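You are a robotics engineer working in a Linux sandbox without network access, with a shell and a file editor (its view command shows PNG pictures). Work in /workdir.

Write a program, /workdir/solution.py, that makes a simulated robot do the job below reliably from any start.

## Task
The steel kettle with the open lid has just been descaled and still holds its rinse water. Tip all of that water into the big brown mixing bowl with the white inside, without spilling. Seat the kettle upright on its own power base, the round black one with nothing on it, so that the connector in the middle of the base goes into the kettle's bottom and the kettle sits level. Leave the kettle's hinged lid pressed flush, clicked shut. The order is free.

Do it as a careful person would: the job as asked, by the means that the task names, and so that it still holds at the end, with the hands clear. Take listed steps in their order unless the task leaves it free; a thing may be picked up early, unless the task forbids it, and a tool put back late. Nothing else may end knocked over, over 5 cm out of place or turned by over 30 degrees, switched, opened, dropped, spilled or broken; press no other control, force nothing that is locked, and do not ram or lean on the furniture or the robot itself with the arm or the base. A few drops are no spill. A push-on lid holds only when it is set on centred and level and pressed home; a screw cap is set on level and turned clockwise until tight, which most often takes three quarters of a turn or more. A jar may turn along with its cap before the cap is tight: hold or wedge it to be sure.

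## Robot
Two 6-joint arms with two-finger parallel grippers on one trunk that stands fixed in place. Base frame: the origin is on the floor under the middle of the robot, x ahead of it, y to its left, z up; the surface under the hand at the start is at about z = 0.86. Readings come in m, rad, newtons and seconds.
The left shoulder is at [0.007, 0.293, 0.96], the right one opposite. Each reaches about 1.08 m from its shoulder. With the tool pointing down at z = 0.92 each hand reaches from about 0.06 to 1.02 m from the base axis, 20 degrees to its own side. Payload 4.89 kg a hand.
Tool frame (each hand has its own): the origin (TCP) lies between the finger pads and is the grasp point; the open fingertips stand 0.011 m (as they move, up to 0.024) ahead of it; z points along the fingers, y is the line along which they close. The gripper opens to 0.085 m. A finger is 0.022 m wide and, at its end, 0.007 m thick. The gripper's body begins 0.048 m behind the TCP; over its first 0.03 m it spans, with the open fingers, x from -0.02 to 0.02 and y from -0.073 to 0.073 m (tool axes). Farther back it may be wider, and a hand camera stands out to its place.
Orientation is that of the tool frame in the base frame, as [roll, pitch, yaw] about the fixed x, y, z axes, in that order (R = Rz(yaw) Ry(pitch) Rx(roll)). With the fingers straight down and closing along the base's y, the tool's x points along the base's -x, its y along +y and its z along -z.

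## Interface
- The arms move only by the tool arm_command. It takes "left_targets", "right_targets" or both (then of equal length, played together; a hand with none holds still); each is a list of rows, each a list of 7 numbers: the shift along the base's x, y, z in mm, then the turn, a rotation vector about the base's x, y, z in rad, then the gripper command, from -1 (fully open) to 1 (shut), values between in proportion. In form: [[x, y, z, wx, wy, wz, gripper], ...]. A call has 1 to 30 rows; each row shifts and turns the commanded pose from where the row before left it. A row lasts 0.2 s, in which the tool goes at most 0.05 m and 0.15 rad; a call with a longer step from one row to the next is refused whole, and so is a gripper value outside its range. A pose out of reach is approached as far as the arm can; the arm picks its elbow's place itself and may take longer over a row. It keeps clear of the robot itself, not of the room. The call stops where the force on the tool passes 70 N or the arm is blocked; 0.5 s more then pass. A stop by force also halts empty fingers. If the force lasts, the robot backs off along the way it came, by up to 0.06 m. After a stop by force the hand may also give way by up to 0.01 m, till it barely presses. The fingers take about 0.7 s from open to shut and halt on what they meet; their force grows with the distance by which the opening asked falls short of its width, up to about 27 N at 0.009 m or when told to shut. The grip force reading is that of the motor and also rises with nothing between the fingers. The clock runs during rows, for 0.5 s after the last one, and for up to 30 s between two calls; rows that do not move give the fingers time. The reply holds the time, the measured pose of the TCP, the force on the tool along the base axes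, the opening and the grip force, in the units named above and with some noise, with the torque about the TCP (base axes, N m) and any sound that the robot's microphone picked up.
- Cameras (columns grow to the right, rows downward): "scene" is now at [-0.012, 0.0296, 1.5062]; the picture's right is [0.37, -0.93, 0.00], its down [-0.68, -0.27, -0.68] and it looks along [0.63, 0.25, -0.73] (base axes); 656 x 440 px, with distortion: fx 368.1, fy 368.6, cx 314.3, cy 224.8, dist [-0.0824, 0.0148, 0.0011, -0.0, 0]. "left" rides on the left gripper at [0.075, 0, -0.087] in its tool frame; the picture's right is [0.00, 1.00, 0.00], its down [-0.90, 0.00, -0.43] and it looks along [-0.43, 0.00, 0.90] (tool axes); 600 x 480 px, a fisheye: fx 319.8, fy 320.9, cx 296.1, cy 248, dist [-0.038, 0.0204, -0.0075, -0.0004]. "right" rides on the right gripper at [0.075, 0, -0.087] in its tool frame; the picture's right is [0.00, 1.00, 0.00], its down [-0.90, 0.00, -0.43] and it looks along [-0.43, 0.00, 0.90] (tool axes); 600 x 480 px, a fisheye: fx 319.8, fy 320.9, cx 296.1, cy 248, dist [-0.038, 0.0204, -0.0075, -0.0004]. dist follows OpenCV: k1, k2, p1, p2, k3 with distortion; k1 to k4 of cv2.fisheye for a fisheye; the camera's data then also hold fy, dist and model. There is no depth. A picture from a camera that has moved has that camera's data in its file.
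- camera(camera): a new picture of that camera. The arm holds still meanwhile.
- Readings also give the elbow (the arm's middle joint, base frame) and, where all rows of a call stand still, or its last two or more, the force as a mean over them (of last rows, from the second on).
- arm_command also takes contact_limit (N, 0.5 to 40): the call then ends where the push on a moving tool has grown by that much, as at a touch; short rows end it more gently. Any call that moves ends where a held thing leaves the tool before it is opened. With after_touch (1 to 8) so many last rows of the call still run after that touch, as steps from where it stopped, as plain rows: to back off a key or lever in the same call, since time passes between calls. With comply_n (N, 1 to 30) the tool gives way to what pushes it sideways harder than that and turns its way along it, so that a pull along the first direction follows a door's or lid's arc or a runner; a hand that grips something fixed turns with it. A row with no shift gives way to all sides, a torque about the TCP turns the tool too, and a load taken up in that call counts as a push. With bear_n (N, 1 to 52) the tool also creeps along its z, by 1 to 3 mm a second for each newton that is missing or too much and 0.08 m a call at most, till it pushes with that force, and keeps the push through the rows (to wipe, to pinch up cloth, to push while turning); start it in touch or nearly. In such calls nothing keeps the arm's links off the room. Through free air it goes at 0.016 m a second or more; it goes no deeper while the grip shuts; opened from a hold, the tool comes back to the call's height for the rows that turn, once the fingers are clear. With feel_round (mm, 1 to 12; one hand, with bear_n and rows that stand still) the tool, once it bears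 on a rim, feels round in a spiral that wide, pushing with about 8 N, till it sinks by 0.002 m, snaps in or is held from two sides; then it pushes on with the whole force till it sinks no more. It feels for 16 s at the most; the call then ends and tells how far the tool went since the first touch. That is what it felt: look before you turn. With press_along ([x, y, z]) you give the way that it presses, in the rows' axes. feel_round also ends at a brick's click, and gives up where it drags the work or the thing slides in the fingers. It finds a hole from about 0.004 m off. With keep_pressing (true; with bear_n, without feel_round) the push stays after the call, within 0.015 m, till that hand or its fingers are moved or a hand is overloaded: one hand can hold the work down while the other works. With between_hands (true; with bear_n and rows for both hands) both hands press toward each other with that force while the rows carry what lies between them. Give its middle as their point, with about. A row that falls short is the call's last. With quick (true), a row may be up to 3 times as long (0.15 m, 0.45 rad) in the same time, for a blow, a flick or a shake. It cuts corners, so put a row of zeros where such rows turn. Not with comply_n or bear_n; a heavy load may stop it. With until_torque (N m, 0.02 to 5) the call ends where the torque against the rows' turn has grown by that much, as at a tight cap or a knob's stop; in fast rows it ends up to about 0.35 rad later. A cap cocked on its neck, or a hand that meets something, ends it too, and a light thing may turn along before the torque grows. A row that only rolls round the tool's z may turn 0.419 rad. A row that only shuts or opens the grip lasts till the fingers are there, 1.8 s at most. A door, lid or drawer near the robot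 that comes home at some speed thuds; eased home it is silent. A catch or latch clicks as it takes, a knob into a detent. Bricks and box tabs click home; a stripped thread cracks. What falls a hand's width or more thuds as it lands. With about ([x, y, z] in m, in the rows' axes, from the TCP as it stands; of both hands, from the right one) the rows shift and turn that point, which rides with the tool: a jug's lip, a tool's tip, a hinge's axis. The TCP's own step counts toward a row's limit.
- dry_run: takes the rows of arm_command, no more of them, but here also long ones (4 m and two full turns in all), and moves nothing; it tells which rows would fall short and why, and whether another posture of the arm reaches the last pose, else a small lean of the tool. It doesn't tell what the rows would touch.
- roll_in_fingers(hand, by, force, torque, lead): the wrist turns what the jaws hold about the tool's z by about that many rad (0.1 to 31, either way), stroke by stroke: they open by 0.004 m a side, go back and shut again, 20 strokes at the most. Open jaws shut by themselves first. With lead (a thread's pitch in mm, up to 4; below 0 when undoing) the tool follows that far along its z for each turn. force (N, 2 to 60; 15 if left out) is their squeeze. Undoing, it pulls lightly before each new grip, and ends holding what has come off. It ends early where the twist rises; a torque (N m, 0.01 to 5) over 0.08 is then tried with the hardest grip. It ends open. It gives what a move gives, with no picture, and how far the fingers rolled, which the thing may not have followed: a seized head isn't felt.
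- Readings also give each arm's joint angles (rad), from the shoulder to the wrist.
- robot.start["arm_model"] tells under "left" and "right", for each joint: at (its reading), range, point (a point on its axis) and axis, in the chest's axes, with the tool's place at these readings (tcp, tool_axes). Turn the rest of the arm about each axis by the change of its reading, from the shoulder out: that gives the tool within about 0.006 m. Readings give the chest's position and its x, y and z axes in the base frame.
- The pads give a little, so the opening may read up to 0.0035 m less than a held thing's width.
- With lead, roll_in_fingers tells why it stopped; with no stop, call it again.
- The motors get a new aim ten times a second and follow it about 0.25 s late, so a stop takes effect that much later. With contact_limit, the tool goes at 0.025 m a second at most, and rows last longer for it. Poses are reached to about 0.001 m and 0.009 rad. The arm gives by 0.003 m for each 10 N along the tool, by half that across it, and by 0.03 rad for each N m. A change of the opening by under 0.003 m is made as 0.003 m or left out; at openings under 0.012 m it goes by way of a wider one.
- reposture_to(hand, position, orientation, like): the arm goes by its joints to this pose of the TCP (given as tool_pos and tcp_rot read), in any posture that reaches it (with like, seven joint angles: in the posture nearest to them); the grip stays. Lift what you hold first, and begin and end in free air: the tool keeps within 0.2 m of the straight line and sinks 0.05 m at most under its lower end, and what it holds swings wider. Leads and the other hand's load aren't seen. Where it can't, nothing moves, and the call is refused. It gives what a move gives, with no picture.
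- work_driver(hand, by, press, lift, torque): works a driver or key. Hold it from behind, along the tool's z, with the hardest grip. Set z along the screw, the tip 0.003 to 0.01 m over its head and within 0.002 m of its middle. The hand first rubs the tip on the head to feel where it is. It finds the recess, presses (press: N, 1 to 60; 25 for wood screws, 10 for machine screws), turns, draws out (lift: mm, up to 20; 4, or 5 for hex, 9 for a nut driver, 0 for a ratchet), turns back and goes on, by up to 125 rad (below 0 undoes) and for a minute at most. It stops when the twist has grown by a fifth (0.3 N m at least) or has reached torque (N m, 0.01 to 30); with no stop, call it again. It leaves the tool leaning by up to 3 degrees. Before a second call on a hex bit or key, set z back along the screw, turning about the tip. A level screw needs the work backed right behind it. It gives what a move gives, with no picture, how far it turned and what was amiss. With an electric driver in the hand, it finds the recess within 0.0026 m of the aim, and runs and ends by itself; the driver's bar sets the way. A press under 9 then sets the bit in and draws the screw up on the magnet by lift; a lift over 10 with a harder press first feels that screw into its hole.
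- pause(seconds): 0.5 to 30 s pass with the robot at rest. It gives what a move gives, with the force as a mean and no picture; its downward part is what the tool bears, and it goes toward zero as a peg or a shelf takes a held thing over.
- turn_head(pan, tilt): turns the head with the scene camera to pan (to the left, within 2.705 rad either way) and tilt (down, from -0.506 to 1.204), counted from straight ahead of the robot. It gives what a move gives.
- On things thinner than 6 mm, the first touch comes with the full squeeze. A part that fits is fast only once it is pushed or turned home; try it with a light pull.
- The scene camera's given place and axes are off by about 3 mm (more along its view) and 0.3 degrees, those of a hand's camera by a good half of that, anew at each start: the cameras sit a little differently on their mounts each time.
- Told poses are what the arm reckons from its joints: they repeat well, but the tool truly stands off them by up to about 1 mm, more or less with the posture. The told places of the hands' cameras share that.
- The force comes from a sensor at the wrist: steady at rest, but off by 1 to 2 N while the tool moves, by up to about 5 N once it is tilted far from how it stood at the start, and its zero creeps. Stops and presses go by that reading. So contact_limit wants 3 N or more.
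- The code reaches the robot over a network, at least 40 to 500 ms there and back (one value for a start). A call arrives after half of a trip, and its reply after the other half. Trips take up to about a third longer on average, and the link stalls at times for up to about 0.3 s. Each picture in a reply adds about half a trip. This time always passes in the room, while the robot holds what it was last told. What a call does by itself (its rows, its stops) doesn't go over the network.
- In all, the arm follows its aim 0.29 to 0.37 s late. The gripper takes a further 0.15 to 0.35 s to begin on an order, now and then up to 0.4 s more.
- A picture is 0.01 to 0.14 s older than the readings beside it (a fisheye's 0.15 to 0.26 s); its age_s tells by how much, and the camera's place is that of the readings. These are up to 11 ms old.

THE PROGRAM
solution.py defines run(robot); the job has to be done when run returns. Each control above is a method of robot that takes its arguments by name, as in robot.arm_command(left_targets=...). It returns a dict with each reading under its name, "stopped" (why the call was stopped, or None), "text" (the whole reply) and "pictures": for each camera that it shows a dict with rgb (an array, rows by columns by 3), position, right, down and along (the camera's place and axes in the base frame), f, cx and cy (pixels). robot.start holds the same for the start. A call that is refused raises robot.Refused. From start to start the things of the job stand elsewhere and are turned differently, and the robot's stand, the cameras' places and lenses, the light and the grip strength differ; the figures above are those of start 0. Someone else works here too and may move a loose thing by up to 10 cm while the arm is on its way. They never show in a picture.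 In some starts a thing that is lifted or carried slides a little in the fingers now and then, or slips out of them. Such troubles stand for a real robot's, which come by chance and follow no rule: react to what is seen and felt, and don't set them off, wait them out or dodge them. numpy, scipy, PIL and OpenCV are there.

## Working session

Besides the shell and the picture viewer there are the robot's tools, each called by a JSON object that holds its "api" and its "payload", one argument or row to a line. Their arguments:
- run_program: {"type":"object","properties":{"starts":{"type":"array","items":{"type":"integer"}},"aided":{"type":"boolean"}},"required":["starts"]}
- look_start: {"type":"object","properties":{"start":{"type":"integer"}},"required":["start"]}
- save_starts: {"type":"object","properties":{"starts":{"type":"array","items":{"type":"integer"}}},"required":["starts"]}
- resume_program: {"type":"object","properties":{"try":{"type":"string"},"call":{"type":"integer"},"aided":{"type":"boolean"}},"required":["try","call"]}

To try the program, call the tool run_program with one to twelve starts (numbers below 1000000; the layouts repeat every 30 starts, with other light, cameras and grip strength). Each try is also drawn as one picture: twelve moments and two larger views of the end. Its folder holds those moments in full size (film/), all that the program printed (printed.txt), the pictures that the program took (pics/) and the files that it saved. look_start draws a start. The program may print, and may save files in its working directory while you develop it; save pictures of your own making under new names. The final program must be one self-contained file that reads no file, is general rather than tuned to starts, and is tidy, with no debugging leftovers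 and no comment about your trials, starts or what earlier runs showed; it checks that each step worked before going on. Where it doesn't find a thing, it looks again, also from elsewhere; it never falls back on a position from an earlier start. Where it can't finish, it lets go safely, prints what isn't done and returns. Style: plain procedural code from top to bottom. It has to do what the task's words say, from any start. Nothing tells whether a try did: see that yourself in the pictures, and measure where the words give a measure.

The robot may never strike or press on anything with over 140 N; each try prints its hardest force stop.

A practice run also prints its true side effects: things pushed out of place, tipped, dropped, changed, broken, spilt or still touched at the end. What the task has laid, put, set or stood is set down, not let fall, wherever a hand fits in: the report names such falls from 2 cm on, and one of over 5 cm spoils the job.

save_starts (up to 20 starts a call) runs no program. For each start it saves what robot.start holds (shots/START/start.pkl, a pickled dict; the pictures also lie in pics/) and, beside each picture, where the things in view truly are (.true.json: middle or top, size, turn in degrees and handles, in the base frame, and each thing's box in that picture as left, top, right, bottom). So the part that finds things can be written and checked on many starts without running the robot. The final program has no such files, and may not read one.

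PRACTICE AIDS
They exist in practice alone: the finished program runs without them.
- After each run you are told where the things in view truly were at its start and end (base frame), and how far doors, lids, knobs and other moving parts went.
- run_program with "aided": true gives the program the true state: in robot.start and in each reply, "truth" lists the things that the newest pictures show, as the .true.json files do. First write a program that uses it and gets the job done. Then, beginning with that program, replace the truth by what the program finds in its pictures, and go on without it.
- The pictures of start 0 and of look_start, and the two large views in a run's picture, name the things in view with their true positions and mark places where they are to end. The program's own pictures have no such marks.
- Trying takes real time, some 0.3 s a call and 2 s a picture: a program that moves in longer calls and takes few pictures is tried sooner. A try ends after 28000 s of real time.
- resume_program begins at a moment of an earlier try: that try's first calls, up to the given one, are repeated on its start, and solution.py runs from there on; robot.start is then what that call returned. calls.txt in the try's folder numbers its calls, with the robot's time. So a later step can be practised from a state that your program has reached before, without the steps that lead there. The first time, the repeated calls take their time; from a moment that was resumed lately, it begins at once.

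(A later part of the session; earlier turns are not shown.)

```bash
cd /workdir/dev; cat p2_steps.py; cat dbg.py; cat mk2.sh
```

```text
# ---------------------------------------------------------------- arms

GRIP_POINT = np.array([-0.1255, 0.0, 0.145])
GRASP = shift(*GRIP_POINT) @ turn(y=7.5) @ aim((0, 0, 0), (0, -1, -1.2), (0, 1, 0))
BESIDE = shift(y=0.08, z=0.02) @ GRASP
OPEN, SHUT, HELD_WIDTH = 0.04, 0.0, (0.017, 0.038)
EMPTY_WEIGHT = 8.9
TRAVEL_X, TRAVEL_Z = 0.40, 1.28
LEFT_SHOULDER = np.array([0.06, 0.42])
# Each hand's way from over the counter to its rest. The right arm folds back to make room for the left wrist.
PARK = {"left": [aim((0.32, 0.42, 1.30), (0, 0, -1), (-1, 0, 0))],
        "right": [aim(place, (0, 0, -1), (0, 1, 0)) for place in ((0.20, -0.74, 1.25), (-0.34, -0.76, 1.22))]}
HEAD_VIEWS = [(0.1, 0.8), (0.55, 0.8), (-0.3, 0.75), (0.1, 1.05)]
LOOKOUTS = [("right", aim((0.40, -0.22, TRAVEL_Z), (1, 0, -2), (-1, 0, 0))),
            ("left", aim((0.40, 0.10, TRAVEL_Z), (1, 0, -2), (-1, 0, 0))),
            ("left", aim((0.40, 0.50, TRAVEL_Z), (1, 0, -2), (-1, 0, 0)))]
# Shares of a model's outline that count as a glimpse, a sighting and a match not worth bettering.
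FAINT, SURE, CLEAR = 0.3, 0.5, 0.74
CARRY_TILT, READY_TILT, POUR_TILT = 35, 55, 118


class Trouble(Exception):
    """A step cannot go on as planned."""


def tool_pose(job, hand):
    pose = shift(*job.reading[hand + "_tool_pos"])
    pose[:3, :3] = Rotation.from_euler("xyz", job.reading[hand + "_tcp_rot"]).as_matrix()
    return pose


def play(job, hand, steps, **options):
    """Play rows of shifts and turns with the present grip; tell whether they ran without a stop."""
    rows = [[*map(float, step), 1 - 2 * job.opening[hand] / 0.085] for step in steps]
    for first in range(0, len(rows), 30):
        job.reading = job.robot.arm_command(**{hand + "_targets": rows[first:first + 30]}, **options)
        job.clicks += "heard: click" in job.reading["text"]
        if job.reading["stopped"]:
            return False
    return True


def move(job, hand, poses, step=0.035, swing=6.0, **options):
    """Take a hand through poses, by at most step and swing a row; tell whether it got there."""
    steps, last = [], tool_pose(job, hand)
    for pose in poses:
        distance, angle = gap(last, pose)
        count = int(max(distance / step, angle / swing)) + 1
        steps += [np.r_[1000 * (pose[:3, 3] - last[:3, 3]), rotation_between(last, pose)] / count] * count
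        last = pose
    if not play(job, hand, steps, **options):
        return False
    distance, angle = gap(tool_pose(job, hand), last)
    return distance < 0.01 and angle < 4


def go(job, hand, poses, **options):
    if not move(job, hand, poses, **options):
        raise Trouble(f"the {hand} hand did not get where it was sent")


def set_fingers(job, hand, opening):
    job.opening[hand] = opening
    play(job, hand, np.zeros((6, 6)))


def holds(job, hand):
    return job.opening[hand] == SHUT and HELD_WIDTH[0] < job.reading[hand + "_opening"] < HELD_WIDTH[1]


def weigh(job, hand, seconds=0.8):
    job.reading = job.robot.pause(seconds=seconds)
    return -job.reading[hand + "_contact_force"][2]


def gate(hand, pose):
    """The pose above all that stands on the counter, and before the wall cabinets, that leads to a pose."""
    above = PARK[hand][0].copy()
    y = max(pose[1, 3], -0.12) if hand == "left" else min(pose[1, 3], -0.12)
    above[:3, 3] = np.clip(pose[0, 3] - 0.06, TRAVEL_X - 0.04, TRAVEL_X), y, TRAVEL_Z
    return above


def parked(job, hand):
    return gap(tool_pose(job, hand), PARK[hand][-1])[0] < 0.02


def travel(job, hand, pose):
    go(job, hand, (PARK[hand][::-1] if parked(job, hand) else []) + [gate(hand, pose), pose])


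def park(job, hand):
    """Draw an empty hand back along its fingers, then up and aside."""
    if parked(job, hand):
        return
    tool = tool_pose(job, hand)
    if tool[2, 3] < TRAVEL_Z - 0.1:
        tool = tool @ shift(z=-0.06)
        move(job, hand, [tool, shift(z=max(TRAVEL_Z - 0.11 - tool[2, 3], 0)) @ tool], step=0.02)
    go(job, hand, [gate(hand, tool)] + PARK[hand])


# ---------------------------------------------------------------- looking

def look(job, camera):
    job.reading = job.robot.pause(seconds=0.5)
    picture = prepare(job.robot.camera(camera=camera)["pictures"][camera])
    picture["position"] = picture["position"] + job.mount[camera] @ camera_axes(picture)
    return picture


def find(job, name, detect):
    """Search the counter with the head's camera and, failing that, with those of the parked hands."""
    for pan, tilt in HEAD_VIEWS:
        job.robot.turn_head(pan=pan, tilt=tilt)
        pose, quality = detect([look(job, "scene")])
        if quality > SURE:
            return pose
    for hand, lookout in LOOKOUTS:
        travel(job, hand, lookout)
        pose, quality = detect([look(job, hand)])
        park(job, hand)
        if quality > SURE:
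            return pose
    raise Trouble(f"the {name} is not to be seen")


def track_kettle(job, hand, freedom=STANDING):
    """Correct the standing kettle's pose from close by."""
    picture = look(job, hand)
    pose, quality = fit_kettle([picture], job.kettle, job.lid, freedom)
    if quality < SURE or gap(pose, job.kettle)[0] > 0.025:
        raise Trouble("the kettle is not where it was")
    job.kettle = pose
    return picture


def held_pose(job, hand):
    return tool_pose(job, hand) @ np.linalg.inv(job.hold)


def track_hold(job, hand):
    """Measure where the fingers hold the kettle, and return the kettle's pose."""
    picture = look(job, hand)

    def match(guess):
        return fit_kettle([picture], guess, job.lid, IN_HAND, pivot=GRIP_POINT)

    matches = [match(held_pose(job, hand))]
    if matches[0][1] < CLEAR:
        as_taken = tool_pose(job, hand) @ np.linalg.inv(GRASP)
        for sunk, *angles in product((0.003, 0.02), (14, 3, -8), (0, 11), (0, -11, 11)):
            matches.append(match(as_taken @ shift(z=-sunk) @ turn_about(GRIP_POINT, *angles)))
            if matches[-1][1] > CLEAR:
                break
    pose, quality = best([*matches, match(best(matches)[0])])
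    if quality < SURE:
        raise Trouble("the kettle is not seen in the hand")
    job.hold = np.linalg.inv(pose) @ tool_pose(job, hand)
    return pose


# ---------------------------------------------------------------- holding the kettle

def grip_handle(job, hand):
    """From beside the handle, put one finger through its loop and grip."""
    go(job, hand, [job.kettle @ shift(y=0.045) @ GRASP, job.kettle @ GRASP], step=0.005, contact_limit=7)
    track_kettle(job, hand)
    if gap(tool_pose(job, hand), job.kettle @ GRASP)[0] > 0.007:
        raise Trouble("the handle is not between the fingers")
    set_fingers(job, hand, SHUT)
    if not holds(job, hand):
        raise Trouble("the fingers missed the handle")
    job.hold, job.carrier = GRASP, hand


def take_kettle(job, hand):
    travel(job, hand, job.kettle @ aim((GRIP_POINT[0], 0.10, 0.35), (-0.6, -1, -3), (0, 1, 0)))
    track_kettle(job, hand)
    go(job, hand, [job.kettle @ BESIDE], step=0.025)
    track_kettle(job, hand)
    grip_handle(job, hand)
    job.stand, job.way_back = job.kettle, []


def carry(job, hand, poses, step=0.02, swing=3.0):
    """Take the held kettle through poses of its own."""
    arrived = move(job, hand, [pose @ job.hold for pose in poses], step, swing)
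    if not holds(job, hand):
        raise Trouble("the kettle has left the fingers")
    if not arrived:
        raise Trouble("the kettle did not get where it was to go")


def advance(job, hand, pose, **options):
    """Carry the kettle to a pose that its way back will pass again, and see that it has not slid far."""
    carry(job, hand, [pose], **options)
    job.way_back.insert(0, pose)
    check_hold(job, hand)


def check_hold(job, hand):
    track_hold(job, hand)
    if gap(job.hold, GRASP)[0] > 0.017:
        raise Trouble("the kettle has slid in the fingers")


def lower(job, hand, depth):
    """Lower the held kettle until something bears its weight."""
    move(job, hand, [shift(z=-depth) @ tool_pose(job, hand)], step=0.002, contact_limit=EMPTY_WEIGHT)
    if not job.reading["stopped"]:
        raise Trouble("nothing takes the kettle's weight")


def let_go(job, hand):
    """Open the fingers, duck under the top of the handle's loop and draw them out of it."""
    out = held_pose(job, hand)[:3, 1] * [1, 1, 0]
    set_fingers(job, hand, OPEN)
    job.carrier = None
    ducked = shift(z=-0.005) @ tool_pose(job, hand)
    go(job, hand, [ducked, shift(*0.06 * out) @ ducked], step=0.008)


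def put_back(job, hand):
    """Set the kettle down where it was taken from, and return its weight."""
    while job.way_back:
        carry(job, hand, job.way_back[:1])
        job.way_back.pop(0)
    for height in (0.05, 0.035):
        carry(job, hand, [shift(z=height) @ job.stand], step=0.015)
        track_hold(job, hand)
    weight = weigh(job, hand)
    lower(job, hand, 0.05)
    let_go(job, hand)
    return weight - weigh(job, hand)


# ---------------------------------------------------------------- the lid

def at_knob(lid, back=0.0):
    """Tool pose, in the kettle's frame, with the fingertips around the knob of a lid at that angle."""
    pitch = np.interp(lid, (0, LID_OPEN), (75, 25))
    return (shift(*apply(lid_frame(lid), KNOB)) @ turn(y=pitch) @ aim((0, 0, 0), (1, 0, 0), (0, 0, 1))
            @ shift(z=-0.009 - back))


def shut_lid(job):
    job.kettle = find(job, "kettle", detect_kettle)
    view = shift(z=0.05) @ at_knob(LID_OPEN, 0.13)
    travel(job, "right", job.kettle @ view)
    job.lid = lid_angle(track_kettle(job, "right"), job.kettle)
    go(job, "right", [job.kettle @ at_knob(job.lid, 0.06)], step=0.02)
    track_kettle(job, "right")
    go(job, "right", [job.kettle @ at_knob(job.lid)], step=0.005, contact_limit=6)
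    set_fingers(job, "right", SHUT)
    if not holds(job, "right"):
        raise Trouble("the fingers missed the lid's knob")

    clicks = job.clicks
    if job.lid:
        go(job, "right", [job.kettle @ at_knob(lid) for lid in np.arange(job.lid, 8, -5)], step=0.008)
    move(job, "right", [job.kettle @ at_knob(lid) for lid in (min(job.lid, 4), 0, -5)], step=0.002, contact_limit=14)
    flush = job.reading["stopped"] and gap(tool_pose(job, "right"), job.kettle @ at_knob(0))[0] < 0.005
    set_fingers(job, "right", OPEN)
    go(job, "right", [tool_pose(job, "right") @ shift(z=-0.06), job.kettle @ view], step=0.02)
    job.lid = 0.0
    job.lid = lid_angle(track_kettle(job, "right"), job.kettle)
    if job.lid or not (job.clicks > clicks or flush):
        raise Trouble("the lid has not caught")
    park(job, "right")


# ---------------------------------------------------------------- the water

def over_bowl(bowl, tilt):
    """Kettle pose with the lip a little short of the bowl's middle and the wall clear of its rim.

    The nearer the bowl is to the left shoulder, the more the kettle pours across, to keep it off the arm.
    """
    x, y = bowl[:2, 3] - LEFT_SHOULDER
    near = np.clip((0.62 - np.hypot(x, y)) / 0.27, 0, 1)
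    yaw = np.degrees(np.arctan2(y, x)) + 45 + 21 * near
    height = np.interp(tilt, (READY_TILT, 70, 85, 95), (0.30, 0.21, 0.155, 0.14))
    return bowl @ shift(z=height) @ turn(z=yaw) @ shift(-0.025, -0.035 * near ** 2) @ turn(y=tilt) @ shift(*-LIP)


def watch_bowl(job, bowl):
    """Look with the right hand's camera until the bowl is seen to stand under the spout."""
    place = np.array([0.56, max(bowl[1, 3] - 0.62, -0.30), 1.24])
    travel(job, "right", aim(place, bowl[:3, 3] + [0, 0, 0.25] - place, (0, 0, 1)))
    for _ in range(4):
        picture = look(job, "right")
        seen, quality = best([fit_bowl([picture], bowl), detect_bowl([picture])])
        if quality < FAINT:
            raise Trouble("the bowl is not where it was")
        if gap(seen, bowl)[0] < 0.02:
            return bowl
        bowl = seen
        advance(job, "left", over_bowl(bowl, READY_TILT))
    raise Trouble("the bowl does not stay in place")


def pour(job, bowl):
    """Tip the kettle slowly till it points well down, and keep it so till it grows no lighter."""
    carry(job, "left", [over_bowl(bowl, tilt) for tilt in (62, 70)], swing=2.0)
    job.way_back.insert(0, over_bowl(bowl, 70))
    check_hold(job, "left")
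    job.way_back.insert(0, over_bowl(bowl, 90))
    carry(job, "left", [over_bowl(bowl, tilt) for tilt in range(73, POUR_TILT + 1, 3)], swing=0.8)
    if tilt_of(track_hold(job, "left")) < POUR_TILT - 5:
        carry(job, "left", [over_bowl(bowl, POUR_TILT)], step=0.008, swing=1.0)
    load = weigh(job, "left", 1.5)
    for _ in range(10):
        before, load = load, weigh(job, "left", 1.5)
        if before - load < 0.15:
            return
    raise Trouble("the water does not stop running")


def empty_kettle(job):
    job.kettle = find(job, "kettle", detect_kettle)
    bowl = find(job, "bowl", detect_bowl)
    take_kettle(job, "left")

    # Tipped over its foot first, the full kettle hangs nearer under the fingers and stays put in them.
    tipped = [shift(z=0.0002 * tilt) @ job.stand @ turn_about((BODY_R[0], 0, 0), y=tilt) for tilt in range(5, 26, 5)]
    carry(job, "left", [*tipped, shift(z=0.025) @ tipped[-1]], step=0.008)
    check_hold(job, "left")
    advance(job, "left", shift(z=0.2) @ job.stand @ turn(y=CARRY_TILT))
    advance(job, "left", over_bowl(bowl, READY_TILT))
    pour(job, watch_bowl(job, bowl))

    park(job, "right")
    weight = put_back(job, "left")
    park(job, "left")
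    if weight > EMPTY_WEIGHT + 1.3:
        raise Trouble("the kettle still holds water")


# ---------------------------------------------------------------- the base

def line_up(job, target, turns):
    """Bring the kettle in the right hand to a pose. A weak grip yields to each turn, so after a few it is only shifted."""
    for turning in [True] * turns + [False] * 3:
        kettle = held_pose(job, "right")
        carry(job, "right", [target if turning else shift(*target[:3, 3] - kettle[:3, 3]) @ kettle], step=0.008)
        check_hold(job, "right")
        kettle = held_pose(job, "right")
        if gap(kettle, target)[0] < 0.0015 and tilt_of(kettle) < (1.5 if turning else 5):
            return
    raise Trouble("the kettle does not hang still in the fingers")


def seat_kettle(job):
    job.kettle = find(job, "kettle", detect_kettle)
    base = find(job, "base", detect_base)
    travel(job, "right", base @ aim((-0.17, -0.06, 0.27), (1, 0.1, -1.2), (-1, 0, 0)))
    base, quality = fit_base([look(job, "right")], base, FROM_NEAR)
    job.robot.turn_head(pan=-0.3, tilt=0.75)
    from_head, head_quality = fit_base([look(job, "scene")], base)
    if min(quality, head_quality) < SURE:
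        raise Trouble("the base is not where it was")
    take_kettle(job, "right")

    seated = shift(z=BASE_FLOOR) @ base @ turn(z=100)
    advance(job, "right", shift(z=0.045) @ job.stand, step=0.01)
    advance(job, "right", shift(x=-0.21, z=0.03) @ seated)
    job.way_back.insert(0, shift(z=0.04) @ seated)
    carry(job, "right", job.way_back[:1])
    line_up(job, shift(z=0.035) @ seated, 3)
    seen, quality = fit_base([look(job, "scene")], from_head)
    if quality < FAINT or gap(seen, from_head)[0] > 0.006:
        raise Trouble("the base is not where it was")
    line_up(job, shift(z=0.016) @ seated, 0)
    lower(job, "right", 0.028)
    job.kettle = track_hold(job, "right")
    if gap(job.kettle, seated)[0] > 0.012:
        raise Trouble("the kettle has come down beside its seat")

    job.on_base = True
    let_go(job, "right")
    go(job, "right", [job.kettle @ BESIDE], step=0.01)
    track_kettle(job, "right", LOOSE)
    if gap(job.kettle, seated)[0] > 0.009 or job.kettle[2, 3] > seated[2, 3] + 0.0035 or tilt_of(job.kettle) > 1.2:
        grip_handle(job, "right")
        job.on_base = False
        carry(job, "right", [shift(z=0.04) @ job.kettle], step=0.008)
        raise Trouble("the kettle does not sit level in its base")
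    park(job, "right")


# ---------------------------------------------------------------- the job

def withdraw(job):
    """Set down what is held, let go and park both hands."""
    if job.carrier != "right":
        set_fingers(job, "right", OPEN)
        park(job, "right")
    if job.carrier and holds(job, job.carrier):
        put_back(job, job.carrier)
    job.carrier = None
    for hand in PARK:
        set_fingers(job, hand, OPEN)
        park(job, hand)


def attempt(job, action):
    """Run an action, and tell whether it went through."""
    try:
        action(job)
    except (Trouble, job.robot.Refused) as trouble:
        print(f"In {action.__name__}: {trouble}.")
        return False
    return True


def accomplish(job, step):
    """Try a step till it works, starting afresh each time; tell whether it did."""
    for _ in range(6):
        if attempt(job, step):
            return True
        if not any(attempt(job, withdraw) for _ in range(3)) or job.on_base:
            break
    return False


def run(robot):
    job = SimpleNamespace(robot=robot, reading=robot.start, opening={"left": OPEN, "right": OPEN}, clicks=0,
                          kettle=None, lid=LID_OPEN, stand=None, on_base=False, carrier=None, hold=GRASP, way_back=[])
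    job.mount = {hand: mount_error(prepare(robot.start["pictures"][hand])) for hand in PARK} | {"scene": np.zeros(3)}
    attempt(job, withdraw)
    steps = [shut_lid, empty_kettle, seat_kettle]
    while steps and accomplish(job, steps[0]):
        steps.pop(0)
    print("Not done: " + ", ".join(step.__name__ for step in steps) if steps else "Done.")


# ======== development wrappers (not part of the final program)
import pickle, sys
np.set_printoptions(suppress=True, linewidth=220, precision=1)
_print=print
def print(*a):
    with open('dbg.txt','a') as f: _print(*a,file=f)
    if sys._getframe(1).f_code.co_name in ('attempt','run') and not str(a[0]).startswith(' '): _print(*a)
D = SimpleNamespace(n=0, T={}, job=None)
def _ktruth(T):
    if 'electric kettle' not in T or 'kettle lid' not in T: return None
    k=T['electric kettle']; l=T['kettle lid']
    A=[[-0.0325,0,0.11],[-0.126,0,0.14],[-0.063,0,0.219]]; B=[k['centre'],k['handles'][0],l['pivot']]
    if 'kettle switch' in T: A.append([-0.037,0.064,0.022]); B.append(T['kettle switch']['pivot'])
    A=np.array(A);B=np.array(B)
    R=Rotation.align_vectors(B-B.mean(0),A-A.mean(0))[0].as_matrix()
    P=np.eye(4); P[:3,:3]=R; P[:3,3]=B.mean(0)-R@A.mean(0); return P
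def _diff(a,b): return np.r_[(b[:3,3]-a[:3,3])*1000,np.degrees(rotation_between(a,b))]
def _who(n=2):
    f=sys._getframe(n); out=[]
    while f and f.f_code.co_name not in ('run','_run'):
        if not f.f_code.co_name.startswith(('_w','<')): out.append(f"{f.f_code.co_name}:{f.f_lineno}")
        f=f.f_back
    return '<'.join(out[:3])
class _Robot:
    def __init__(s,r): s.r=r; s.start=r.start; s.Refused=r.Refused; s.calls=0
    def __getattr__(s,name):
        def call(**kw):
            out=getattr(s.r,name)(**kw); s.calls+=1
            if name=='camera': D.T={t['name']:t for t in out.get('truth',[])}; D.raw=out
            elif name=='arm_command':
                h='left' if 'left_targets' in kw else 'right'
                ex=[l[:200] for l in out['text'].split('\n') if not l.startswith(('time','left_','right_','chest','head')) and 'joints allow' not in l and not l.startswith('stopped in')]
                if out['stopped'] or ex: print(f"  [{s.calls}] t={out['time']:.0f}",_who(2),h,out[h+'_tool_pos'],'F',out[h+'_contact_force'],'o',out[h+'_opening'],(out['stopped'] or '')[:110],ex)
            return out
        return call
_look=look
def _wlook(job,camera):
    p=_look(job,camera); D.n+=1; D.job=job
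    if SAVE:
        keep={k:p[k] for k in ('rgb','position','right','down','along','f','fy','cx','cy','dist','model')}
        pickle.dump(dict(pic=keep,T=D.T,who=_who(),cam=camera,r={k:v for k,v in job.reading.items() if k not in('pictures',)},kettle=job.kettle,hold=job.hold,lid=job.lid),open(f'snap{D.n:02d}_{camera}.pkl','wb'))
    return p
look=_wlook
_best=best
def _wbest(m):
    r=_best(m); D.q=r[1]; return r
best=_wbest
_fit=fit
def _wfit(*a,**k):
    r=_fit(*a,**k); D.q=r[1]; return r
fit=_wfit
def _head(): return f"#{D.n:02d} [{D.job.robot.calls}] t={D.job.reading['time']:.0f}"
_tk=track_kettle
def _wtk(job,hand,*a):
    before=job.kettle
    try: return _tk(job,hand,*a)
    finally:
        K=_ktruth(D.T); print(_head(),'kettle',hand,f'q {D.q:.2f}','moved',_diff(before,job.kettle)[[0,1,5]],'err',None if K is None else _diff(K,job.kettle),'lid',D.T.get('kettle lid',{}).get('now'))
track_kettle=_wtk
_th=track_hold
def _wth(job,hand):
    try: return _th(job,hand)
    finally:
        K=_ktruth(D.T); tool=tool_pose(job,hand); P=tool@np.linalg.inv(job.hold); r=job.reading
        slip=np.r_[(job.hold[:3,3]-GRASP[:3,3])*1000,np.degrees(rotation_between(job.hold,GRASP))]
        print(_head(),'hold',hand,f'q {D.q:.2f}','slip',slip,'at',np.round(P[:3,3]*1000,1),f'tilt {tilt_of(P):.1f}','err',None if K is None else _diff(K,P),'o',r[hand+'_opening'],r[hand+'_finger_force'],'Fz',r[hand+'_contact_force'][2])
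track_hold=_wth
_la=lid_angle
def _wla(p,k):
    a=_la(p,k); print('    lid',a,f'q {D.q:.2f}'); return a
lid_angle=_wla
_find=find
def _wfind(job,name,detect):
    p=_find(job,name,detect); t=D.T.get({'kettle':'electric kettle','bowl':'mixing bowl','base':'kettle base'}[name])
    print(_head(),'find',name,np.round(p[:2,3]*1000),f'yaw {yaw_of(p):.1f} q {D.q:.2f}','true',t and t.get('centre',t.get('top'))); return p
find=_wfind
def _wrapfit(f,name,key):
    def _w(pictures,pose,*a):
        r=f(pictures,pose,*a)
        if sys._getframe(1).f_code.co_name!='<genexpr>':
            t=D.T.get(key); print(_head(),name,pictures[0]['model'],np.round(r[0][:2,3]*1000,1),f'q {r[1]:.2f}','true',t and t.get('centre',t.get('top')))
        return r
    return _w
fit_base=_wrapfit(fit_base,'base','kettle base'); fit_bowl=_wrapfit(fit_bowl,'bowl','mixing bowl')
_weigh=weigh
def _wweigh(job,hand,*a):
    w=_weigh(job,hand,*a); print(f"    weigh {w:.2f} t={job.reading['time']:.0f}",_who()); return w
weigh=_wweigh
_attempt=attempt
def attempt(job,action):
    r=_attempt(job,action)
    if not r: print(f"    ^^^ [{job.robot.calls}] t={job.reading['time']:.0f}")
    return r
_run=run
def run(robot):
    _run(_Robot(robot))
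#!/bin/sh
# mk2.sh [save|log|final] [extra.py]
cd /workdir/dev
case "$1" in
 final) cat p0_head.py p1_vision.py p2_steps.py > ../solution.py;;
 save) (cat p0_head.py p1_vision.py p2_steps.py; echo "SAVE=True"; cat dbg.py $2) > ../solution.py;;
 *) (cat p0_head.py p1_vision.py p2_steps.py; echo "SAVE=False"; cat dbg.py $2) > ../solution.py;;
esac
python3 -c "exec(open('/workdir/solution.py').read())"
```

```bash
cd /workdir; for s in 19 6 4 5; do echo "== $s"; cat runs/015_start$s/dbg.txt | cut -c1-200 | grep -v "find\|^    weigh" ; done
```

```text
== 19
#02 [13] t=35 kettle right q 0.71 moved [ 2.5 -2.2 -0.3] err [-0.4  0.6 -0.  -0.   0.   0.1] lid 81.8
    lid 82.0 q 0.92
#03 [16] t=38 kettle right q 0.73 moved [ 0.3 -0.7 -0.3] err [-0.1 -0.1 -0.  -0.   0.  -0.2] lid 81.8
  [20] t=51 play:449<move:464<shut_lid:675 right [0.44, -0.0394, 1.1125] F [-1.6, -1.3, 0.5] o 0.0235 stopped in row 14 (right hand): the force on the tool changed by as much as was asked; the command
#04 [24] t=58 kettle right q 0.89 moved [-0.2  2.9  2.5] err [-0.2 -0.2  0.2  0.2  0.   2.3] lid -0.0
    lid 0.0 q 0.31
#07 [35] t=79 kettle left q 0.90 moved [ 0.6 -6.4  0. ] err [-2.2 -2.9  0.2  0.2  0.   0.3] lid -0.0
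#08 [38] t=82 kettle left q 0.90 moved [ 1.4  0.7 -0.2] err [-0.9 -2.2  0.2  0.2  0.   0.1] lid -0.0
#09 [41] t=88 kettle left q 0.80 moved [ 0.2  0.6 -0. ] err [-0.7 -1.6  0.2  0.2  0.   0.1] lid -0.0
#10 [45] t=96 hold left q 0.86 slip [ 1.1  0.3 -0.4  0.5  0.8 -0.3] at [437.  -43.  923.9] tilt 25.1 err [ 0.6 -3.   0.4 -0.7 -0.  -0.8] o 0.0251 23.4 Fz -14.4
#11 [48] t=100 hold left q 0.83 slip [ 1.8 -0.3  3.2  0.3 -0.6 -0.5] at [ 440.5  -45.5 1058.4] tilt 33.5 err [-0.1 -2.7  0.3 -0.4  0.1  0.1] o 0.0243 23.7 Fz -14.5
#12 [51] t=105 hold left q 0.79 slip [ 1.9  0.1  3.1  0.3 -1.3 -1.3] at [ 346.2  172.1 1096.3] tilt 54.3 err [ 0.1 -2.4  1.4 -0.6  0.  -0.1] o 0.0235 23.7 Fz -14.8
#13 [55] t=118 bowl fisheye [451.1 392.3] q 0.74 true [0.452, 0.394, 0.91]
#14 [58] t=121 hold left q 0.80 slip [ 1.7 -0.2  4.1  0.1 -1.8 -1.3] at [ 342.3  163.  1065. ] tilt 69.3 err [ 0.5 -1.7  0.6 -0.2 -0.1  0.1] o 0.0235 23.9 Fz -14.6
#15 [63] t=138 hold left q 0.89 slip [ 1.8 -0.3  3.3  0.2 -2.3 -2.5] at [ 381.8  226.9 1169.6] tilt 117.7 err [ 0.5 -0.5  1.1 -0.4  0.1 -0.1] o 0.0235 23.6 Fz -15.2
#16 [74] t=168 hold left q 0.85 slip [ 2.1 -0.8  2.8  1.  -0.8 -2.4] at [436.2 -52.5 907.8] tilt 1.7 err [ 0.2 -3.5 -0.9 -0.8  0.2 -0.8] o 0.024 23.9 Fz -10.8
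#17 [77] t=170 hold left q 0.85 slip [ 2.2 -0.6  2.9  1.  -0.9 -2.2] at [439.2 -47.7 895.3] tilt 0.3 err [ 0.5 -2.6 -0.4 -0.5  0.  -0.3] o 0.024 23.6 Fz -10.8
  [79] t=177 play:449<move:464<lower:623 left [0.4401, -0.1727, 1.0074] F [-0.2, 1.1, -8.7] o 0.024 stopped in row 23 (left hand): the force on the tool changed by as much as was asked; the commanded 
#20 [94] t=208 base fisheye [ 708.8 -276.1] q 0.94 true [0.71, -0.275, 0.871]
#21 [97] t=211 base radial [ 709.9 -270.3] q 0.90 true [0.71, -0.275, 0.871]
#22 [101] t=220 kettle right q 0.87 moved [ 1.5 -4.8  0. ] err [-1.  -1.8 -0.1 -0.1 -0.2  0.5] lid -0.0
#23 [104] t=223 kettle right q 0.91 moved [ 1.2  0.5 -0.1] err [ 0.2 -1.3 -0.1 -0.1 -0.2  0.4] lid -0.0
#24 [107] t=229 kettle right q 0.82 moved [-0.   0.1 -0.2] err [ 0.2 -1.2 -0.1 -0.1 -0.2  0.1] lid -0.0
#25 [111] t=235 hold right q 0.89 slip [ 2.2 -1.7  6.2  2.7  6.5 -4.1] at [438.4 -66.3 886.6] tilt 6.8 err [ 1.3 -1.2 -0.3 -0.3 -0.  -0.6] o 0.0292 21.9 Fz -9.4
#26 [114] t=240 hold right q 0.81 slip [ 2.2 -1.8  6.9  5.   6.8 -2.1] at [ 490.9 -277.2  905.4] tilt 1.7 err [ 0.5 -0.9 -0.7 -0.2 -0.1  0. ] o 0.0292 22.1 Fz -9.5
#27 [118] t=246 hold right q 0.87 slip [ 3.  -2.9 10.1  5.9  6.1 -1.5] at [ 704.1 -276.8  908.9] tilt 1.0 err [-0.  -0.8 -0.6 -0.1 -0.1  0.4] o 0.0289 22.2 Fz -9.1
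#28 [121] t=249 hold right q 0.89 slip [ 2.5 -2.9 10.   6.1  6.1 -1.2] at [ 707.4 -274.8  912.4] tilt 0.5 err [-0.1 -0.6 -0.5 -0.  -0.1  0.7] o 0.0289 21.8 Fz -9.3
#29 [124] t=251 hold right q 0.89 slip [ 2.8 -2.8 10.1  6.2  6.  -1. ] at [ 708.5 -277.   910.4] tilt 0.3 err [ 0.6 -0.5 -0.6  0.2 -0.3  0.4] o 0.0289 21.4 Fz -9.3
#30 [126] t=252 base radial [ 710.2 -270.6] q 0.62 true [0.71, -0.275, 0.871]
#31 [129] t=255 hold right q 0.86 slip [ 3.1 -2.5  9.8  6.4  6.2 -0.9] at [ 707.6 -276.3  891.6] tilt 0.6 err [ 0.3  0.  -0.1  0.3 -0.1  0.6] o 0.0289 21.8 Fz -8.9
  [130] t=258 play:449<move:464<lower:623 right [0.7321, -0.3961, 1.0301] F [0.0, -1.8, -6.1] o 0.0289 stopped in row 13 (right hand): the force on the tool changed by as much as was asked; the comman
#32 [132] t=259 hold right q 0.82 slip [ 3.1 -3.   9.9  6.2  5.9 -1. ] at [ 708.1 -275.2  875.4] tilt 0.2 err [ 0.2 -1.3 -0.8 -0.2 -0.2  0.4] o 0.0289 21.8 Fz -7.7
#33 [137] t=268 kettle right q 0.64 moved [ 0.4 -0.3  0.4] err [ 0.6 -0.8 -1.9 -0.5  0.2  0.5] lid -0.0
Done.
== 6
#02 [13] t=38 kettle right q 0.74 moved [ 2.2 -2.9 -0.1] err [ 1.4 -0.2 -0.  -0.   0.  -0.4] lid 81.8
    lid 82.0 q 0.91
#03 [16] t=42 kettle right q 0.73 moved [-0.1  0.1  0.1] err [ 1.2 -0.1 -0.  -0.   0.  -0.3] lid 81.8
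  [20] t=56 play:449<move:464<shut_lid:675 right [0.5412, -0.0394, 1.1121] F [-0.5, -2.4, 0.9] o 0.0235 stopped in row 14 (right hand): the force on the tool changed by as much as was asked; the comma
#04 [24] t=64 kettle right q 0.89 moved [1.8 0.6 6.7] err [ 1.8 -1.1  0.1  0.1 -0.3  6.4] lid -0.0
    lid 0.0 q 0.22
#07 [35] t=89 kettle left q 0.88 moved [ 2.5 -4.9  0. ] err [ 1.3 -1.7  0.1  0.  -0.3  0.3] lid -0.0
#08 [38] t=94 kettle left q 0.92 moved [0.4 0.4 0.1] err [ 1.7 -1.3  0.1  0.  -0.3  0.4] lid -0.0
#09 [41] t=100 kettle left q 0.89 moved [ 0.2  0.3 -0.4] err [ 1.9 -0.9  0.1  0.  -0.3  0. ] lid -0.0
#10 [45] t=109 hold left q 0.88 slip [ 3.1 -2.7  4.1  1.1 -1.1 -2.8] at [545.7 -39.7 923. ] tilt 23.1 err [ 2.3 -1.8  1.4 -0.3 -0.4 -0.6] o 0.0235 43.2 Fz -13.8
#11 [48] t=114 hold left q 0.81 slip [ 2.9 -2.4  5.2  0.9 -1.6 -2.2] at [ 542.3  -48.6 1058.4] tilt 34.6 err [ 1.5 -1.   1.   0.1 -0.3  0.3] o 0.0235 43.3 Fz -14.6
#12 [51] t=120 hold left q 0.75 slip [ 2.5 -2.5  4.4  1.  -1.7 -2.7] at [ 444.   202.9 1097.5] tilt 54.6 err [ 1.2 -1.1  0.9 -0.2 -0.5 -0.3] o 0.0235 44.5 Fz -12.0
#13 [55] t=135 bowl fisheye [612.6 378.2] q 0.82 true [0.611, 0.384, 0.91]
#14 [58] t=139 hold left q 0.78 slip [ 2.1 -2.3  4.5  1.1 -1.8 -2.9] at [ 436.   195.9 1066.6] tilt 69.8 err [ 1.  -0.9  0.8 -0.2 -0.1 -0.4] o 0.0235 44.1 Fz -11.2
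#15 [63] t=157 hold left q 0.89 slip [ 1.9 -2.6  4.8  0.8 -2.1 -3.2] at [ 487.7  248.7 1170.4] tilt 117.8 err [ 0.3 -0.7 -0.6  0.  -0.3 -0. ] o 0.0235 43.7 Fz -8.5
#16 [74] t=192 hold left q 0.87 slip [ 3.  -3.1  3.9  0.8 -1.7 -3.4] at [543.  -50.4 911.7] tilt 0.1 err [ 2.  -1.8  0.8 -0.2 -0.3 -0.4] o 0.0235 43.8 Fz -11.2
#17 [77] t=195 hold left q 0.87 slip [ 3.3 -2.9  4.1  0.7 -1.7 -3.4] at [542.3 -49.  895.4] tilt 0.1 err [ 1.7 -1.8  1.  -0.1 -0.1 -0.3] o 0.0235 43.2 Fz -11.7
  [79] t=202 play:449<move:464<lower:623 left [0.5455, -0.1715, 1.0101] F [0.9, 0.0, -9.2] o 0.0235 stopped in row 22 (left hand): the force on the tool changed by as much as was asked; the commanded 
#20 [94] t=238 base fisheye [ 812.1 -274.9] q 0.98 true [0.81, -0.275, 0.871]
#21 [97] t=241 base radial [ 809.9 -269.8] q 0.86 true [0.81, -0.275, 0.871]
#22 [101] t=251 kettle right q 0.88 moved [ 3.8 -3.7 -0.1] err [ 2.2 -0.7 -0.  -0.   0.   0.1] lid -0.0
#23 [104] t=256 kettle right q 0.89 moved [-0.3  0.1  0.1] err [ 1.9 -0.6 -0.  -0.   0.   0.2] lid -0.0
#24 [107] t=262 kettle right q 0.86 moved [ 0.2  0.5 -0.4] err [ 2.5 -0.3  0.2  0.1 -0.2 -0.5] lid -0.0
#25 [111] t=269 hold right q 0.88 slip [ 1.4 -0.6 -0.8 -0.1 -1.  -1.6] at [547.7 -44.2 908.2] tilt 1.3 err [ 2.9 -1.3  0.4 -0.1 -0.4 -0.6] o 0.0241 43.6 Fz -8.8
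#26 [114] t=275 hold right q 0.81 slip [ 3.1 -2.2  9.3  1.3 -1.6 -2.9] at [ 599.7 -274.4  897.9] tilt 2.0 err [ 2.7  0.1 -0.3  0.2 -0.6 -0.1] o 0.0235 43.5 Fz -8.4
#27 [118] t=281 hold right q 0.86 slip [ 3.2 -2.6  9.7  1.  -2.  -2.8] at [ 812.2 -275.   911.6] tilt 0.3 err [ 2.6  1.1  0.1  0.6 -0.8 -0.1] o 0.0235 43.9 Fz -8.4
#28 [120] t=283 base radial [ 812.1 -271.6] q 0.64 true [0.81, -0.275, 0.871]
#29 [123] t=286 hold right q 0.81 slip [ 3.2 -2.5  9.3  1.3 -1.8 -2.7] at [ 811.3 -275.7  891.6] tilt 0.3 err [ 2.   0.8  0.4  0.6 -0.6  0.1] o 0.0235 43.0 Fz -7.8
  [124] t=290 play:449<move:464<lower:623 right [0.8349, -0.3951, 1.0347] F [-1.2, -2.3, -6.0] o 0.0235 stopped in row 11 (right hand): the force on the tool changed by as much as was asked; the comma
#30 [126] t=291 hold right q 0.79 slip [ 3.8 -2.1 12.2  3.1 -1.9 -3.2] at [ 807.8 -275.2  878.6] tilt 1.5 err [ 1.7  0.7  0.5  0.5 -0.4  0.4] o 0.0235 44.3 Fz -7.4
#31 [131] t=300 kettle right q 0.69 moved [3.1 0.8 1.1] err [ 2.3  0.  -0.3  0.1  0.2  0.1] lid -0.0
Done.
== 4
#02 [13] t=37 kettle right q 0.78 moved [-5.   3.8 -0.3] err [-1.5  0.5  0.   0.  -0.   0.2] lid 81.8
    lid 82.0 q 0.92
#03 [16] t=41 kettle right q 0.64 moved [-2.  -3.1  2.2] err [-3.4 -2.6  0.   0.  -0.   2.3] lid 81.8
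  [20] t=54 play:449<move:464<shut_lid:675 right [0.4863, 0.0107, 1.111] F [1.0, 2.0, -0.8] o 0.0236 stopped in row 14 (right hand): the force on the tool changed by as much as was asked; the commande
#04 [24] t=62 kettle right q 0.89 moved [-1.1  2.4  5.2] err [-1.4 -1.2  0.   0.  -0.1  5.7] lid -0.0
    lid 0.0 q 0.33
#07 [35] t=84 kettle left q 0.87 moved [-5.2  2.7 -0.2] err [-1.  -0.9  0.   0.  -0.1 -0. ] lid -0.0
#08 [38] t=88 kettle left q 0.89 moved [ 1.1  0.5 -0.1] err [ 0.1 -0.3  0.   0.  -0.1 -0.1] lid -0.0
#09 [41] t=94 kettle left q 0.87 moved [-0.1  0.3 -0.2] err [-0.   0.   0.   0.  -0.1 -0.3] lid -0.0
#10 [45] t=103 hold left q 0.85 slip [ 0.7 -0.4  0.6  0.5  0.9 -0.4] at [486.3   5.9 921.8] tilt 25.3 err [ 0.2 -0.4  0.  -0.2 -0.1 -0.8] o 0.0256 22.7 Fz -10.2
#11 [48] t=107 hold left q 0.83 slip [ 0.7  0.   1.6 -0.1  0.1  0.1] at [ 488.4    3.  1060. ] tilt 34.0 err [-0.2  0.  -0.4  0.1 -0.1 -0. ] o 0.0252 22.1 Fz -8.7
#12 [51] t=113 hold left q 0.82 slip [ 1.2 -0.1  1.8  0.  -1.6 -1.4] at [ 498.7  318.6 1095.8] tilt 53.3 err [ 0.8 -0.7  0.1 -0.2 -0.3  0.1] o 0.0236 23.2 Fz -7.4
#13 [55] t=126 bowl fisheye [604.6 530.7] q 0.70 true [0.608, 0.536, 0.91]
#14 [58] t=130 hold left q 0.85 slip [ 1.6 -0.1  2.1  0.  -2.  -1.3] at [ 490.5  308.9 1067.2] tilt 69.7 err [-0.7 -0.5  0.6 -0.2 -0.1 -0.3] o 0.0236 22.6 Fz -6.5
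#15 [63] t=147 hold left q 0.92 slip [ 0.9 -2.  -3.1  0.1 -3.  -3.3] at [ 532.   376.3 1164.1] tilt 116.8 err [-0.7  0.7  0.9 -0.3  0.1 -0.1] o 0.0239 22.7 Fz -3.2
#16 [74] t=181 hold left q 0.87 slip [ 1.  -3.2  2.4  0.7 -0.5 -3. ] at [483.9  -6.1 899.3] tilt 2.3 err [ 0.6  0.2 -0.6 -0.1 -0.  -0.7] o 0.0245 22.1 Fz -7.7
#17 [77] t=184 hold left q 0.87 slip [ 0.7 -3.2  2.8  1.2  0.2 -2.4] at [484.8  -1.  892.9] tilt 0.8 err [ 0.8  0.  -0.5 -0.1  0.  -0.8] o 0.0248 22.6 Fz -7.9
  [79] t=191 play:449<move:464<lower:623 left [0.4928, -0.1235, 1.0072] F [-2.3, -2.3, -4.6] o 0.0248 stopped in row 22 (left hand): the force on the tool changed by as much as was asked; the commande
#20 [94] t=224 base fisheye [ 757.4 -227.2] q 0.96 true [0.76, -0.225, 0.871]
#21 [97] t=226 base radial [ 765.6 -229. ] q 0.92 true [0.76, -0.225, 0.871]
#22 [101] t=236 kettle right q 0.86 moved [-5.9  0.7  0.2] err [-1.5 -2.9  0.  -0.  -0.3  0.5] lid -0.0
#23 [104] t=240 kettle right q 0.91 moved [ 1.  -0.  -0.4] err [-0.5 -2.9  0.  -0.  -0.3  0.1] lid -0.0
#24 [107] t=246 kettle right q 0.81 moved [-0.3  0.4 -0.1] err [-0.8 -2.5  0.  -0.  -0.3 -0. ] lid -0.0
#25 [111] t=252 hold right q 0.87 slip [ 1.4  0.5  0.6  0.2 -0.2 -0.3] at [483.2  -0.7 906. ] tilt 0.7 err [ 0.6 -2.5 -2.4 -0.5  0.1 -0.6] o 0.0245 22.9 Fz -6.6
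#26 [114] t=256 hold right q 0.80 slip [ 1.5  0.9  1.3  0.2 -0.3  0.2] at [ 548.4 -227.   905.3] tilt 0.3 err [ 0.5 -0.7 -2.1 -0.  -0.2  0.3] o 0.0245 22.7 Fz -6.5
#27 [118] t=262 hold right q 0.88 slip [ 1.3  0.5  2.2 -0.8 -0.6 -0.1] at [ 759.8 -226.5  910.7] tilt 0.9 err [ 1.   0.  -2.5  0.2 -0.5 -0.1] o 0.0248 22.3 Fz -6.7
#28 [121] t=265 hold right q 0.89 slip [ 1.1  0.7  2.3 -0.8 -0.6 -0.1] at [ 757.6 -226.6  911.9] tilt 0.2 err [ 1.5 -0.5 -2.3  0.2 -0.5 -0.4] o 0.0248 22.8 Fz -6.2
#29 [123] t=266 base radial [ 766.3 -229. ] q 0.63 true [0.76, -0.225, 0.871]
#30 [126] t=269 hold right q 0.85 slip [ 1.6  0.3  1.9 -0.8 -0.6 -0.2] at [ 756.9 -227.7  892.3] tilt 0.2 err [ 0.2 -0.4 -2.3  0.3 -0.2 -0.1] o 0.0248 22.3 Fz -6.2
  [127] t=273 play:449<move:464<lower:623 right [0.7772, -0.3513, 1.02] F [-1.0, 2.2, -2.0] o 0.0248 stopped in row 14 (right hand): the force on the tool changed by as much as was asked; the commande
#31 [129] t=274 hold right q 0.75 slip [ 1.5  0.8  1.8 -0.6 -0.4 -0.2] at [ 757.1 -228.3  873.8] tilt 0.1 err [ 0.3 -0.4 -2.2  0.1 -0.3  0.1] o 0.0248 22.6 Fz -4.3
#32 [134] t=282 kettle right q 0.67 moved [-0.   0.4 -0.1] err [ 0.3 -1.2 -3.5 -0.3  0.7 -0.1] lid -0.0
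Done.
== 5
#02 [13] t=37 kettle right q 0.82 moved [-4.2  3.2 -0.1] err [-0.1  0.1  0.   0.  -0.   0.1] lid 81.8
    lid 82.0 q 0.92
#03 [16] t=41 kettle right q 0.64 moved [-2.1 -2.2  2.1] err [-2.2 -2.1  0.   0.  -0.   2.2] lid 81.8
  [20] t=54 play:449<move:464<shut_lid:675 right [0.538, 0.0083, 1.1125] F [2.8, 0.7, -0.7] o 0.0234 stopped in row 14 (right hand): the force on the tool changed by as much as was asked; the commande
#04 [24] t=61 kettle right q 0.82 moved [-0.2  2.1 -0.8] err [-0.  -1.4 -0.  -0.  -0.  -0.5] lid -0.0
    lid 0.0 q 0.35
#07 [35] t=84 kettle left q 0.89 moved [-4.1  1.6  0. ] err [ 0.6 -1.7 -0.  -0.  -0.   0. ] lid -0.0
#08 [38] t=88 kettle left q 0.90 moved [ 1.   1.  -0.1] err [ 1.7 -0.7 -0.  -0.  -0.  -0.1] lid -0.0
#09 [41] t=94 kettle left q 0.87 moved [ 0.6  0.3 -0. ] err [ 1.2 -0.4 -0.  -0.  -0.  -0.1] lid -0.0
#10 [45] t=102 hold left q 0.84 slip [ 0.5 -0.3  0.2  0.1  2.6 -1. ] at [542.   -0.2 920.9] tilt 27.3 err [ 2.3 -0.9  0.8 -0.3 -0.2 -0.6] o 0.0262 19.6 Fz -9.8
#11 [48] t=106 hold left q 0.83 slip [ 0.9  0.1  1.5 -0.4  1.4 -0.8] at [ 540.     4.1 1059.7] tilt 33.8 err [ 1.6 -0.5  0.3  0.1 -0.2  0.1] o 0.0259 19.2 Fz -9.7
#12 [51] t=112 hold left q 0.83 slip [ 2.3 -0.9  7.3  0.  -1.6 -3. ] at [ 415.8  211.  1092.4] tilt 52.0 err [ 1.  -1.6  1.  -0.4 -0.1 -0.5] o 0.0234 20.7 Fz -8.3
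#13 [55] t=125 bowl fisheye [541.6 413.4] q 0.76 true [0.543, 0.417, 0.91]
#14 [58] t=129 hold left q 0.79 slip [ 2.7 -1.3  6.9 -0.  -2.1 -3.2] at [ 407.9  202.6 1066.6] tilt 69.3 err [ 0.9 -1.7  1.7 -0.8 -0.2 -0.5] o 0.0234 20.7 Fz -7.8
#15 [63] t=146 hold left q 0.90 slip [ 3.3 -1.4  6.5  0.4 -4.6 -5.2] at [ 455.8  260.2 1163.6] tilt 115.5 err [ 2.  -0.7  0.8 -0.4 -0.4  0.2] o 0.0252 20.2 Fz -4.5
#16 [75] t=180 hold left q 0.86 slip [ 2.3 -1.4  7.7  2.1  2.6 -3.2] at [533.2 -19.7 895.3] tilt 7.3 err [ 2.2 -0.4  0.2 -0.2 -0.1 -0.5] o 0.0262 19.1 Fz -7.1
#17 [78] t=183 hold left q 0.86 slip [ 2.3 -1.9  8.3  4.1  4.6 -0.5] at [528.8  -5.1 890.5] tilt 2.7 err [ 1.8 -0.5  0.2 -0.1 -0.2 -0.2] o 0.028 19.2 Fz -7.2
  [80] t=190 play:449<move:464<lower:623 left [0.5448, -0.1226, 1.0143] F [0.6, 1.0, -5.5] o 0.0269 stopped in row 21 (left hand): the force on the tool changed by as much as was asked; the commanded 
#20 [95] t=222 base fisheye [ 810.3 -226.2] q 0.97 true [0.81, -0.225, 0.871]
#21 [98] t=225 base radial [ 818.8 -231.1] q 0.87 true [0.81, -0.225, 0.871]
#22 [102] t=235 kettle right q 0.88 moved [-4.   2.   0.2] err [ 0.8 -1.8 -0.3 -0.2 -0.1  0.1] lid -0.0
#23 [105] t=239 kettle right q 0.93 moved [ 0.3  0.6 -0.1] err [ 1.1 -1.2 -0.3 -0.2 -0.1 -0. ] lid -0.0
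#24 [108] t=245 kettle right q 0.86 moved [ 0.3 -0.2 -0.4] err [ 1.4 -1.4 -0.3 -0.2 -0.1 -0.4] lid -0.0
#25 [112] t=250 hold right q 0.88 slip [ 0.4 -0.4  0.6  0.4  3.2  0.9] at [529.9  -9.2 898.6] tilt 2.8 err [ 1.9 -1.3 -1.2 -0.5 -0.1 -0.8] o 0.0273 19.9 Fz -10.5
#26 [115] t=256 hold right q 0.79 slip [ 1.  -0.4  1.9  0.6  4.7  2. ] at [ 598.5 -231.1  901.1] tilt 1.5 err [ 1.8 -0.2 -1.2 -0.  -0.5 -0. ] o 0.0283 19.7 Fz -10.3
#27 [119] t=261 hold right q 0.87 slip [ 0.8 -0.7  2.2  0.8  5.8  3.2] at [ 808.2 -229.6  908.1] tilt 1.0 err [ 1.5  0.  -0.9  0.1 -0.4  0. ] o 0.029 18.6 Fz -10.1
#28 [122] t=264 hold right q 0.86 slip [ 1.1 -0.9  2.2  0.8  6.   3.3] at [ 810.2 -226.1  911. ] tilt 0.2 err [ 0.6  0.6 -0.5  0.4 -0.6  0.6] o 0.0297 19.2 Fz -10.2
#29 [124] t=265 base radial [ 818.3 -230.5] q 0.64 true [0.81, -0.225, 0.871]
#30 [127] t=268 hold right q 0.83 slip [ 0.8 -1.1  2.4  0.9  6.3  3.4] at [ 809.5 -226.9  891.4] tilt 0.4 err [ 1.2 -0.4 -0.6  0.1 -0.6  0.2] o 0.0297 18.9 Fz -9.8
  [128] t=272 play:449<move:464<lower:623 right [0.832, -0.3493, 1.0218] F [2.1, 1.4, -6.2] o 0.0297 stopped in row 13 (right hand): the force on the tool changed by as much as was asked; the commande
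#31 [130] t=273 hold right q 0.78 slip [ 0.8 -0.8  2.2  0.6  5.8  3.4] at [ 809.9 -225.6  875.4] tilt 0.6 err [ 1.  -0.2 -1.   0.1 -0.5  0.4] o 0.0297 18.7 Fz -8.1
#32 [135] t=281 kettle right q 0.69 moved [-0.2  0.1  0.4] err [ 0.9 -0.3 -1.2  0.1  0.1  0.6] lid -0.0
Done.
```

View /workdir/runs/015_start15/film.png

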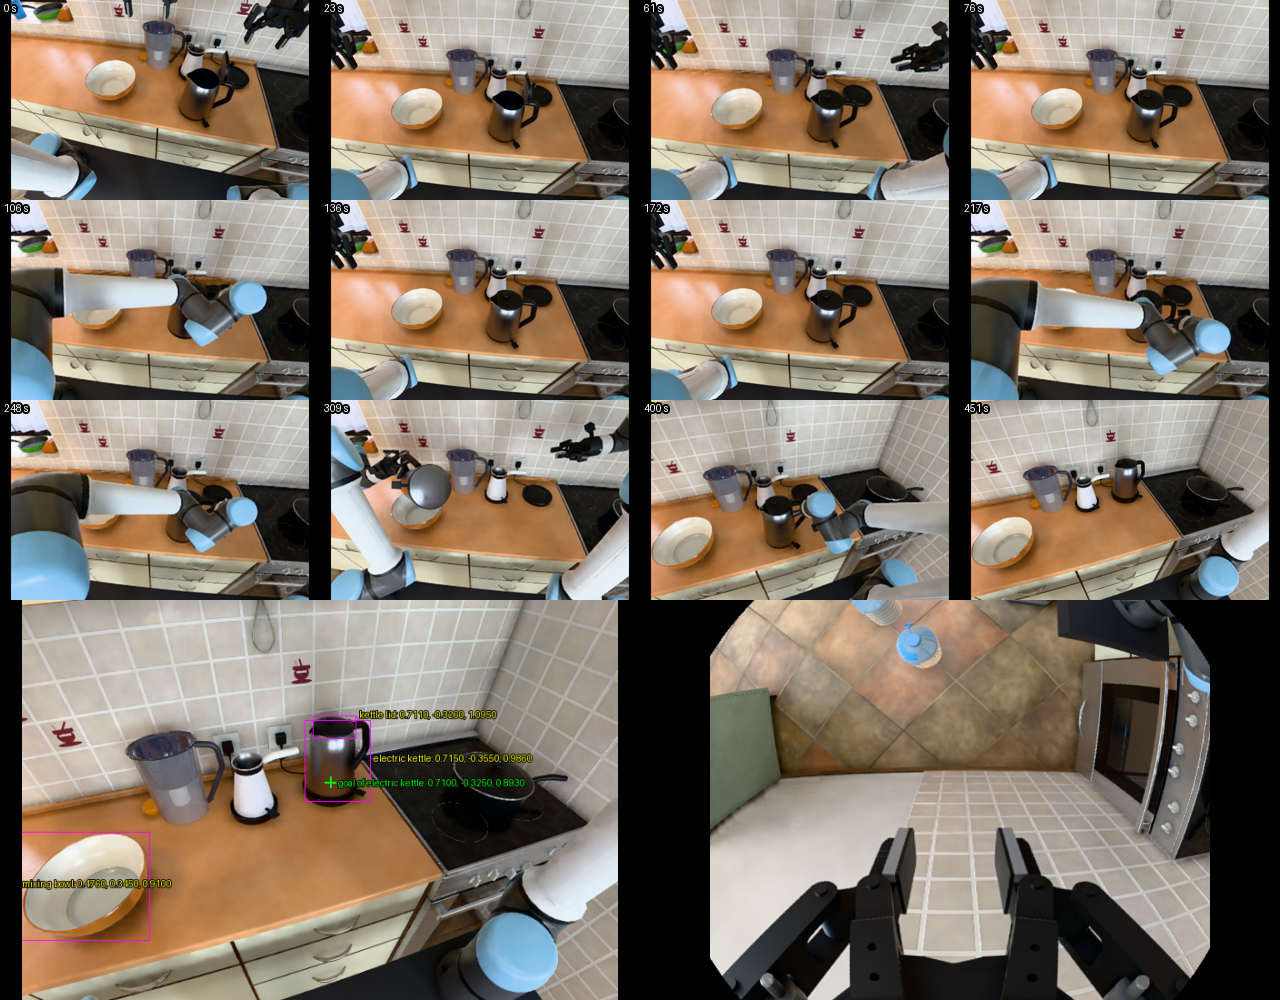

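```bash
cd /workdir; sed -n 70,80p runs/015_start15/calls.txt | cut -c1-400; cat runs/015_start15/printed.txt | cut -c1-300; ls runs/015_start15/pics | head -5; ls runs/015_start15/pics | wc -l
```

```text
70 145.6 s camera
71 148.1 s arm_command
72 149.2 s pause
73 149.3 s camera
74 153.9 s arm_command
75 155.8 s arm_command
76 157.6 s arm_command
77 160.1 s arm_command
78 165.4 s arm_command
79 167.3 s arm_command
80 168.4 s turn_head
In empty_kettle: the kettle has slid in the fingers.
In empty_kettle: the left hand did not get where it was sent.
In empty_kettle: the kettle has slid in the fingers.
Done.
000_left.json
000_left.png
000_right.json
000_right.png
000_scene.json
108
```

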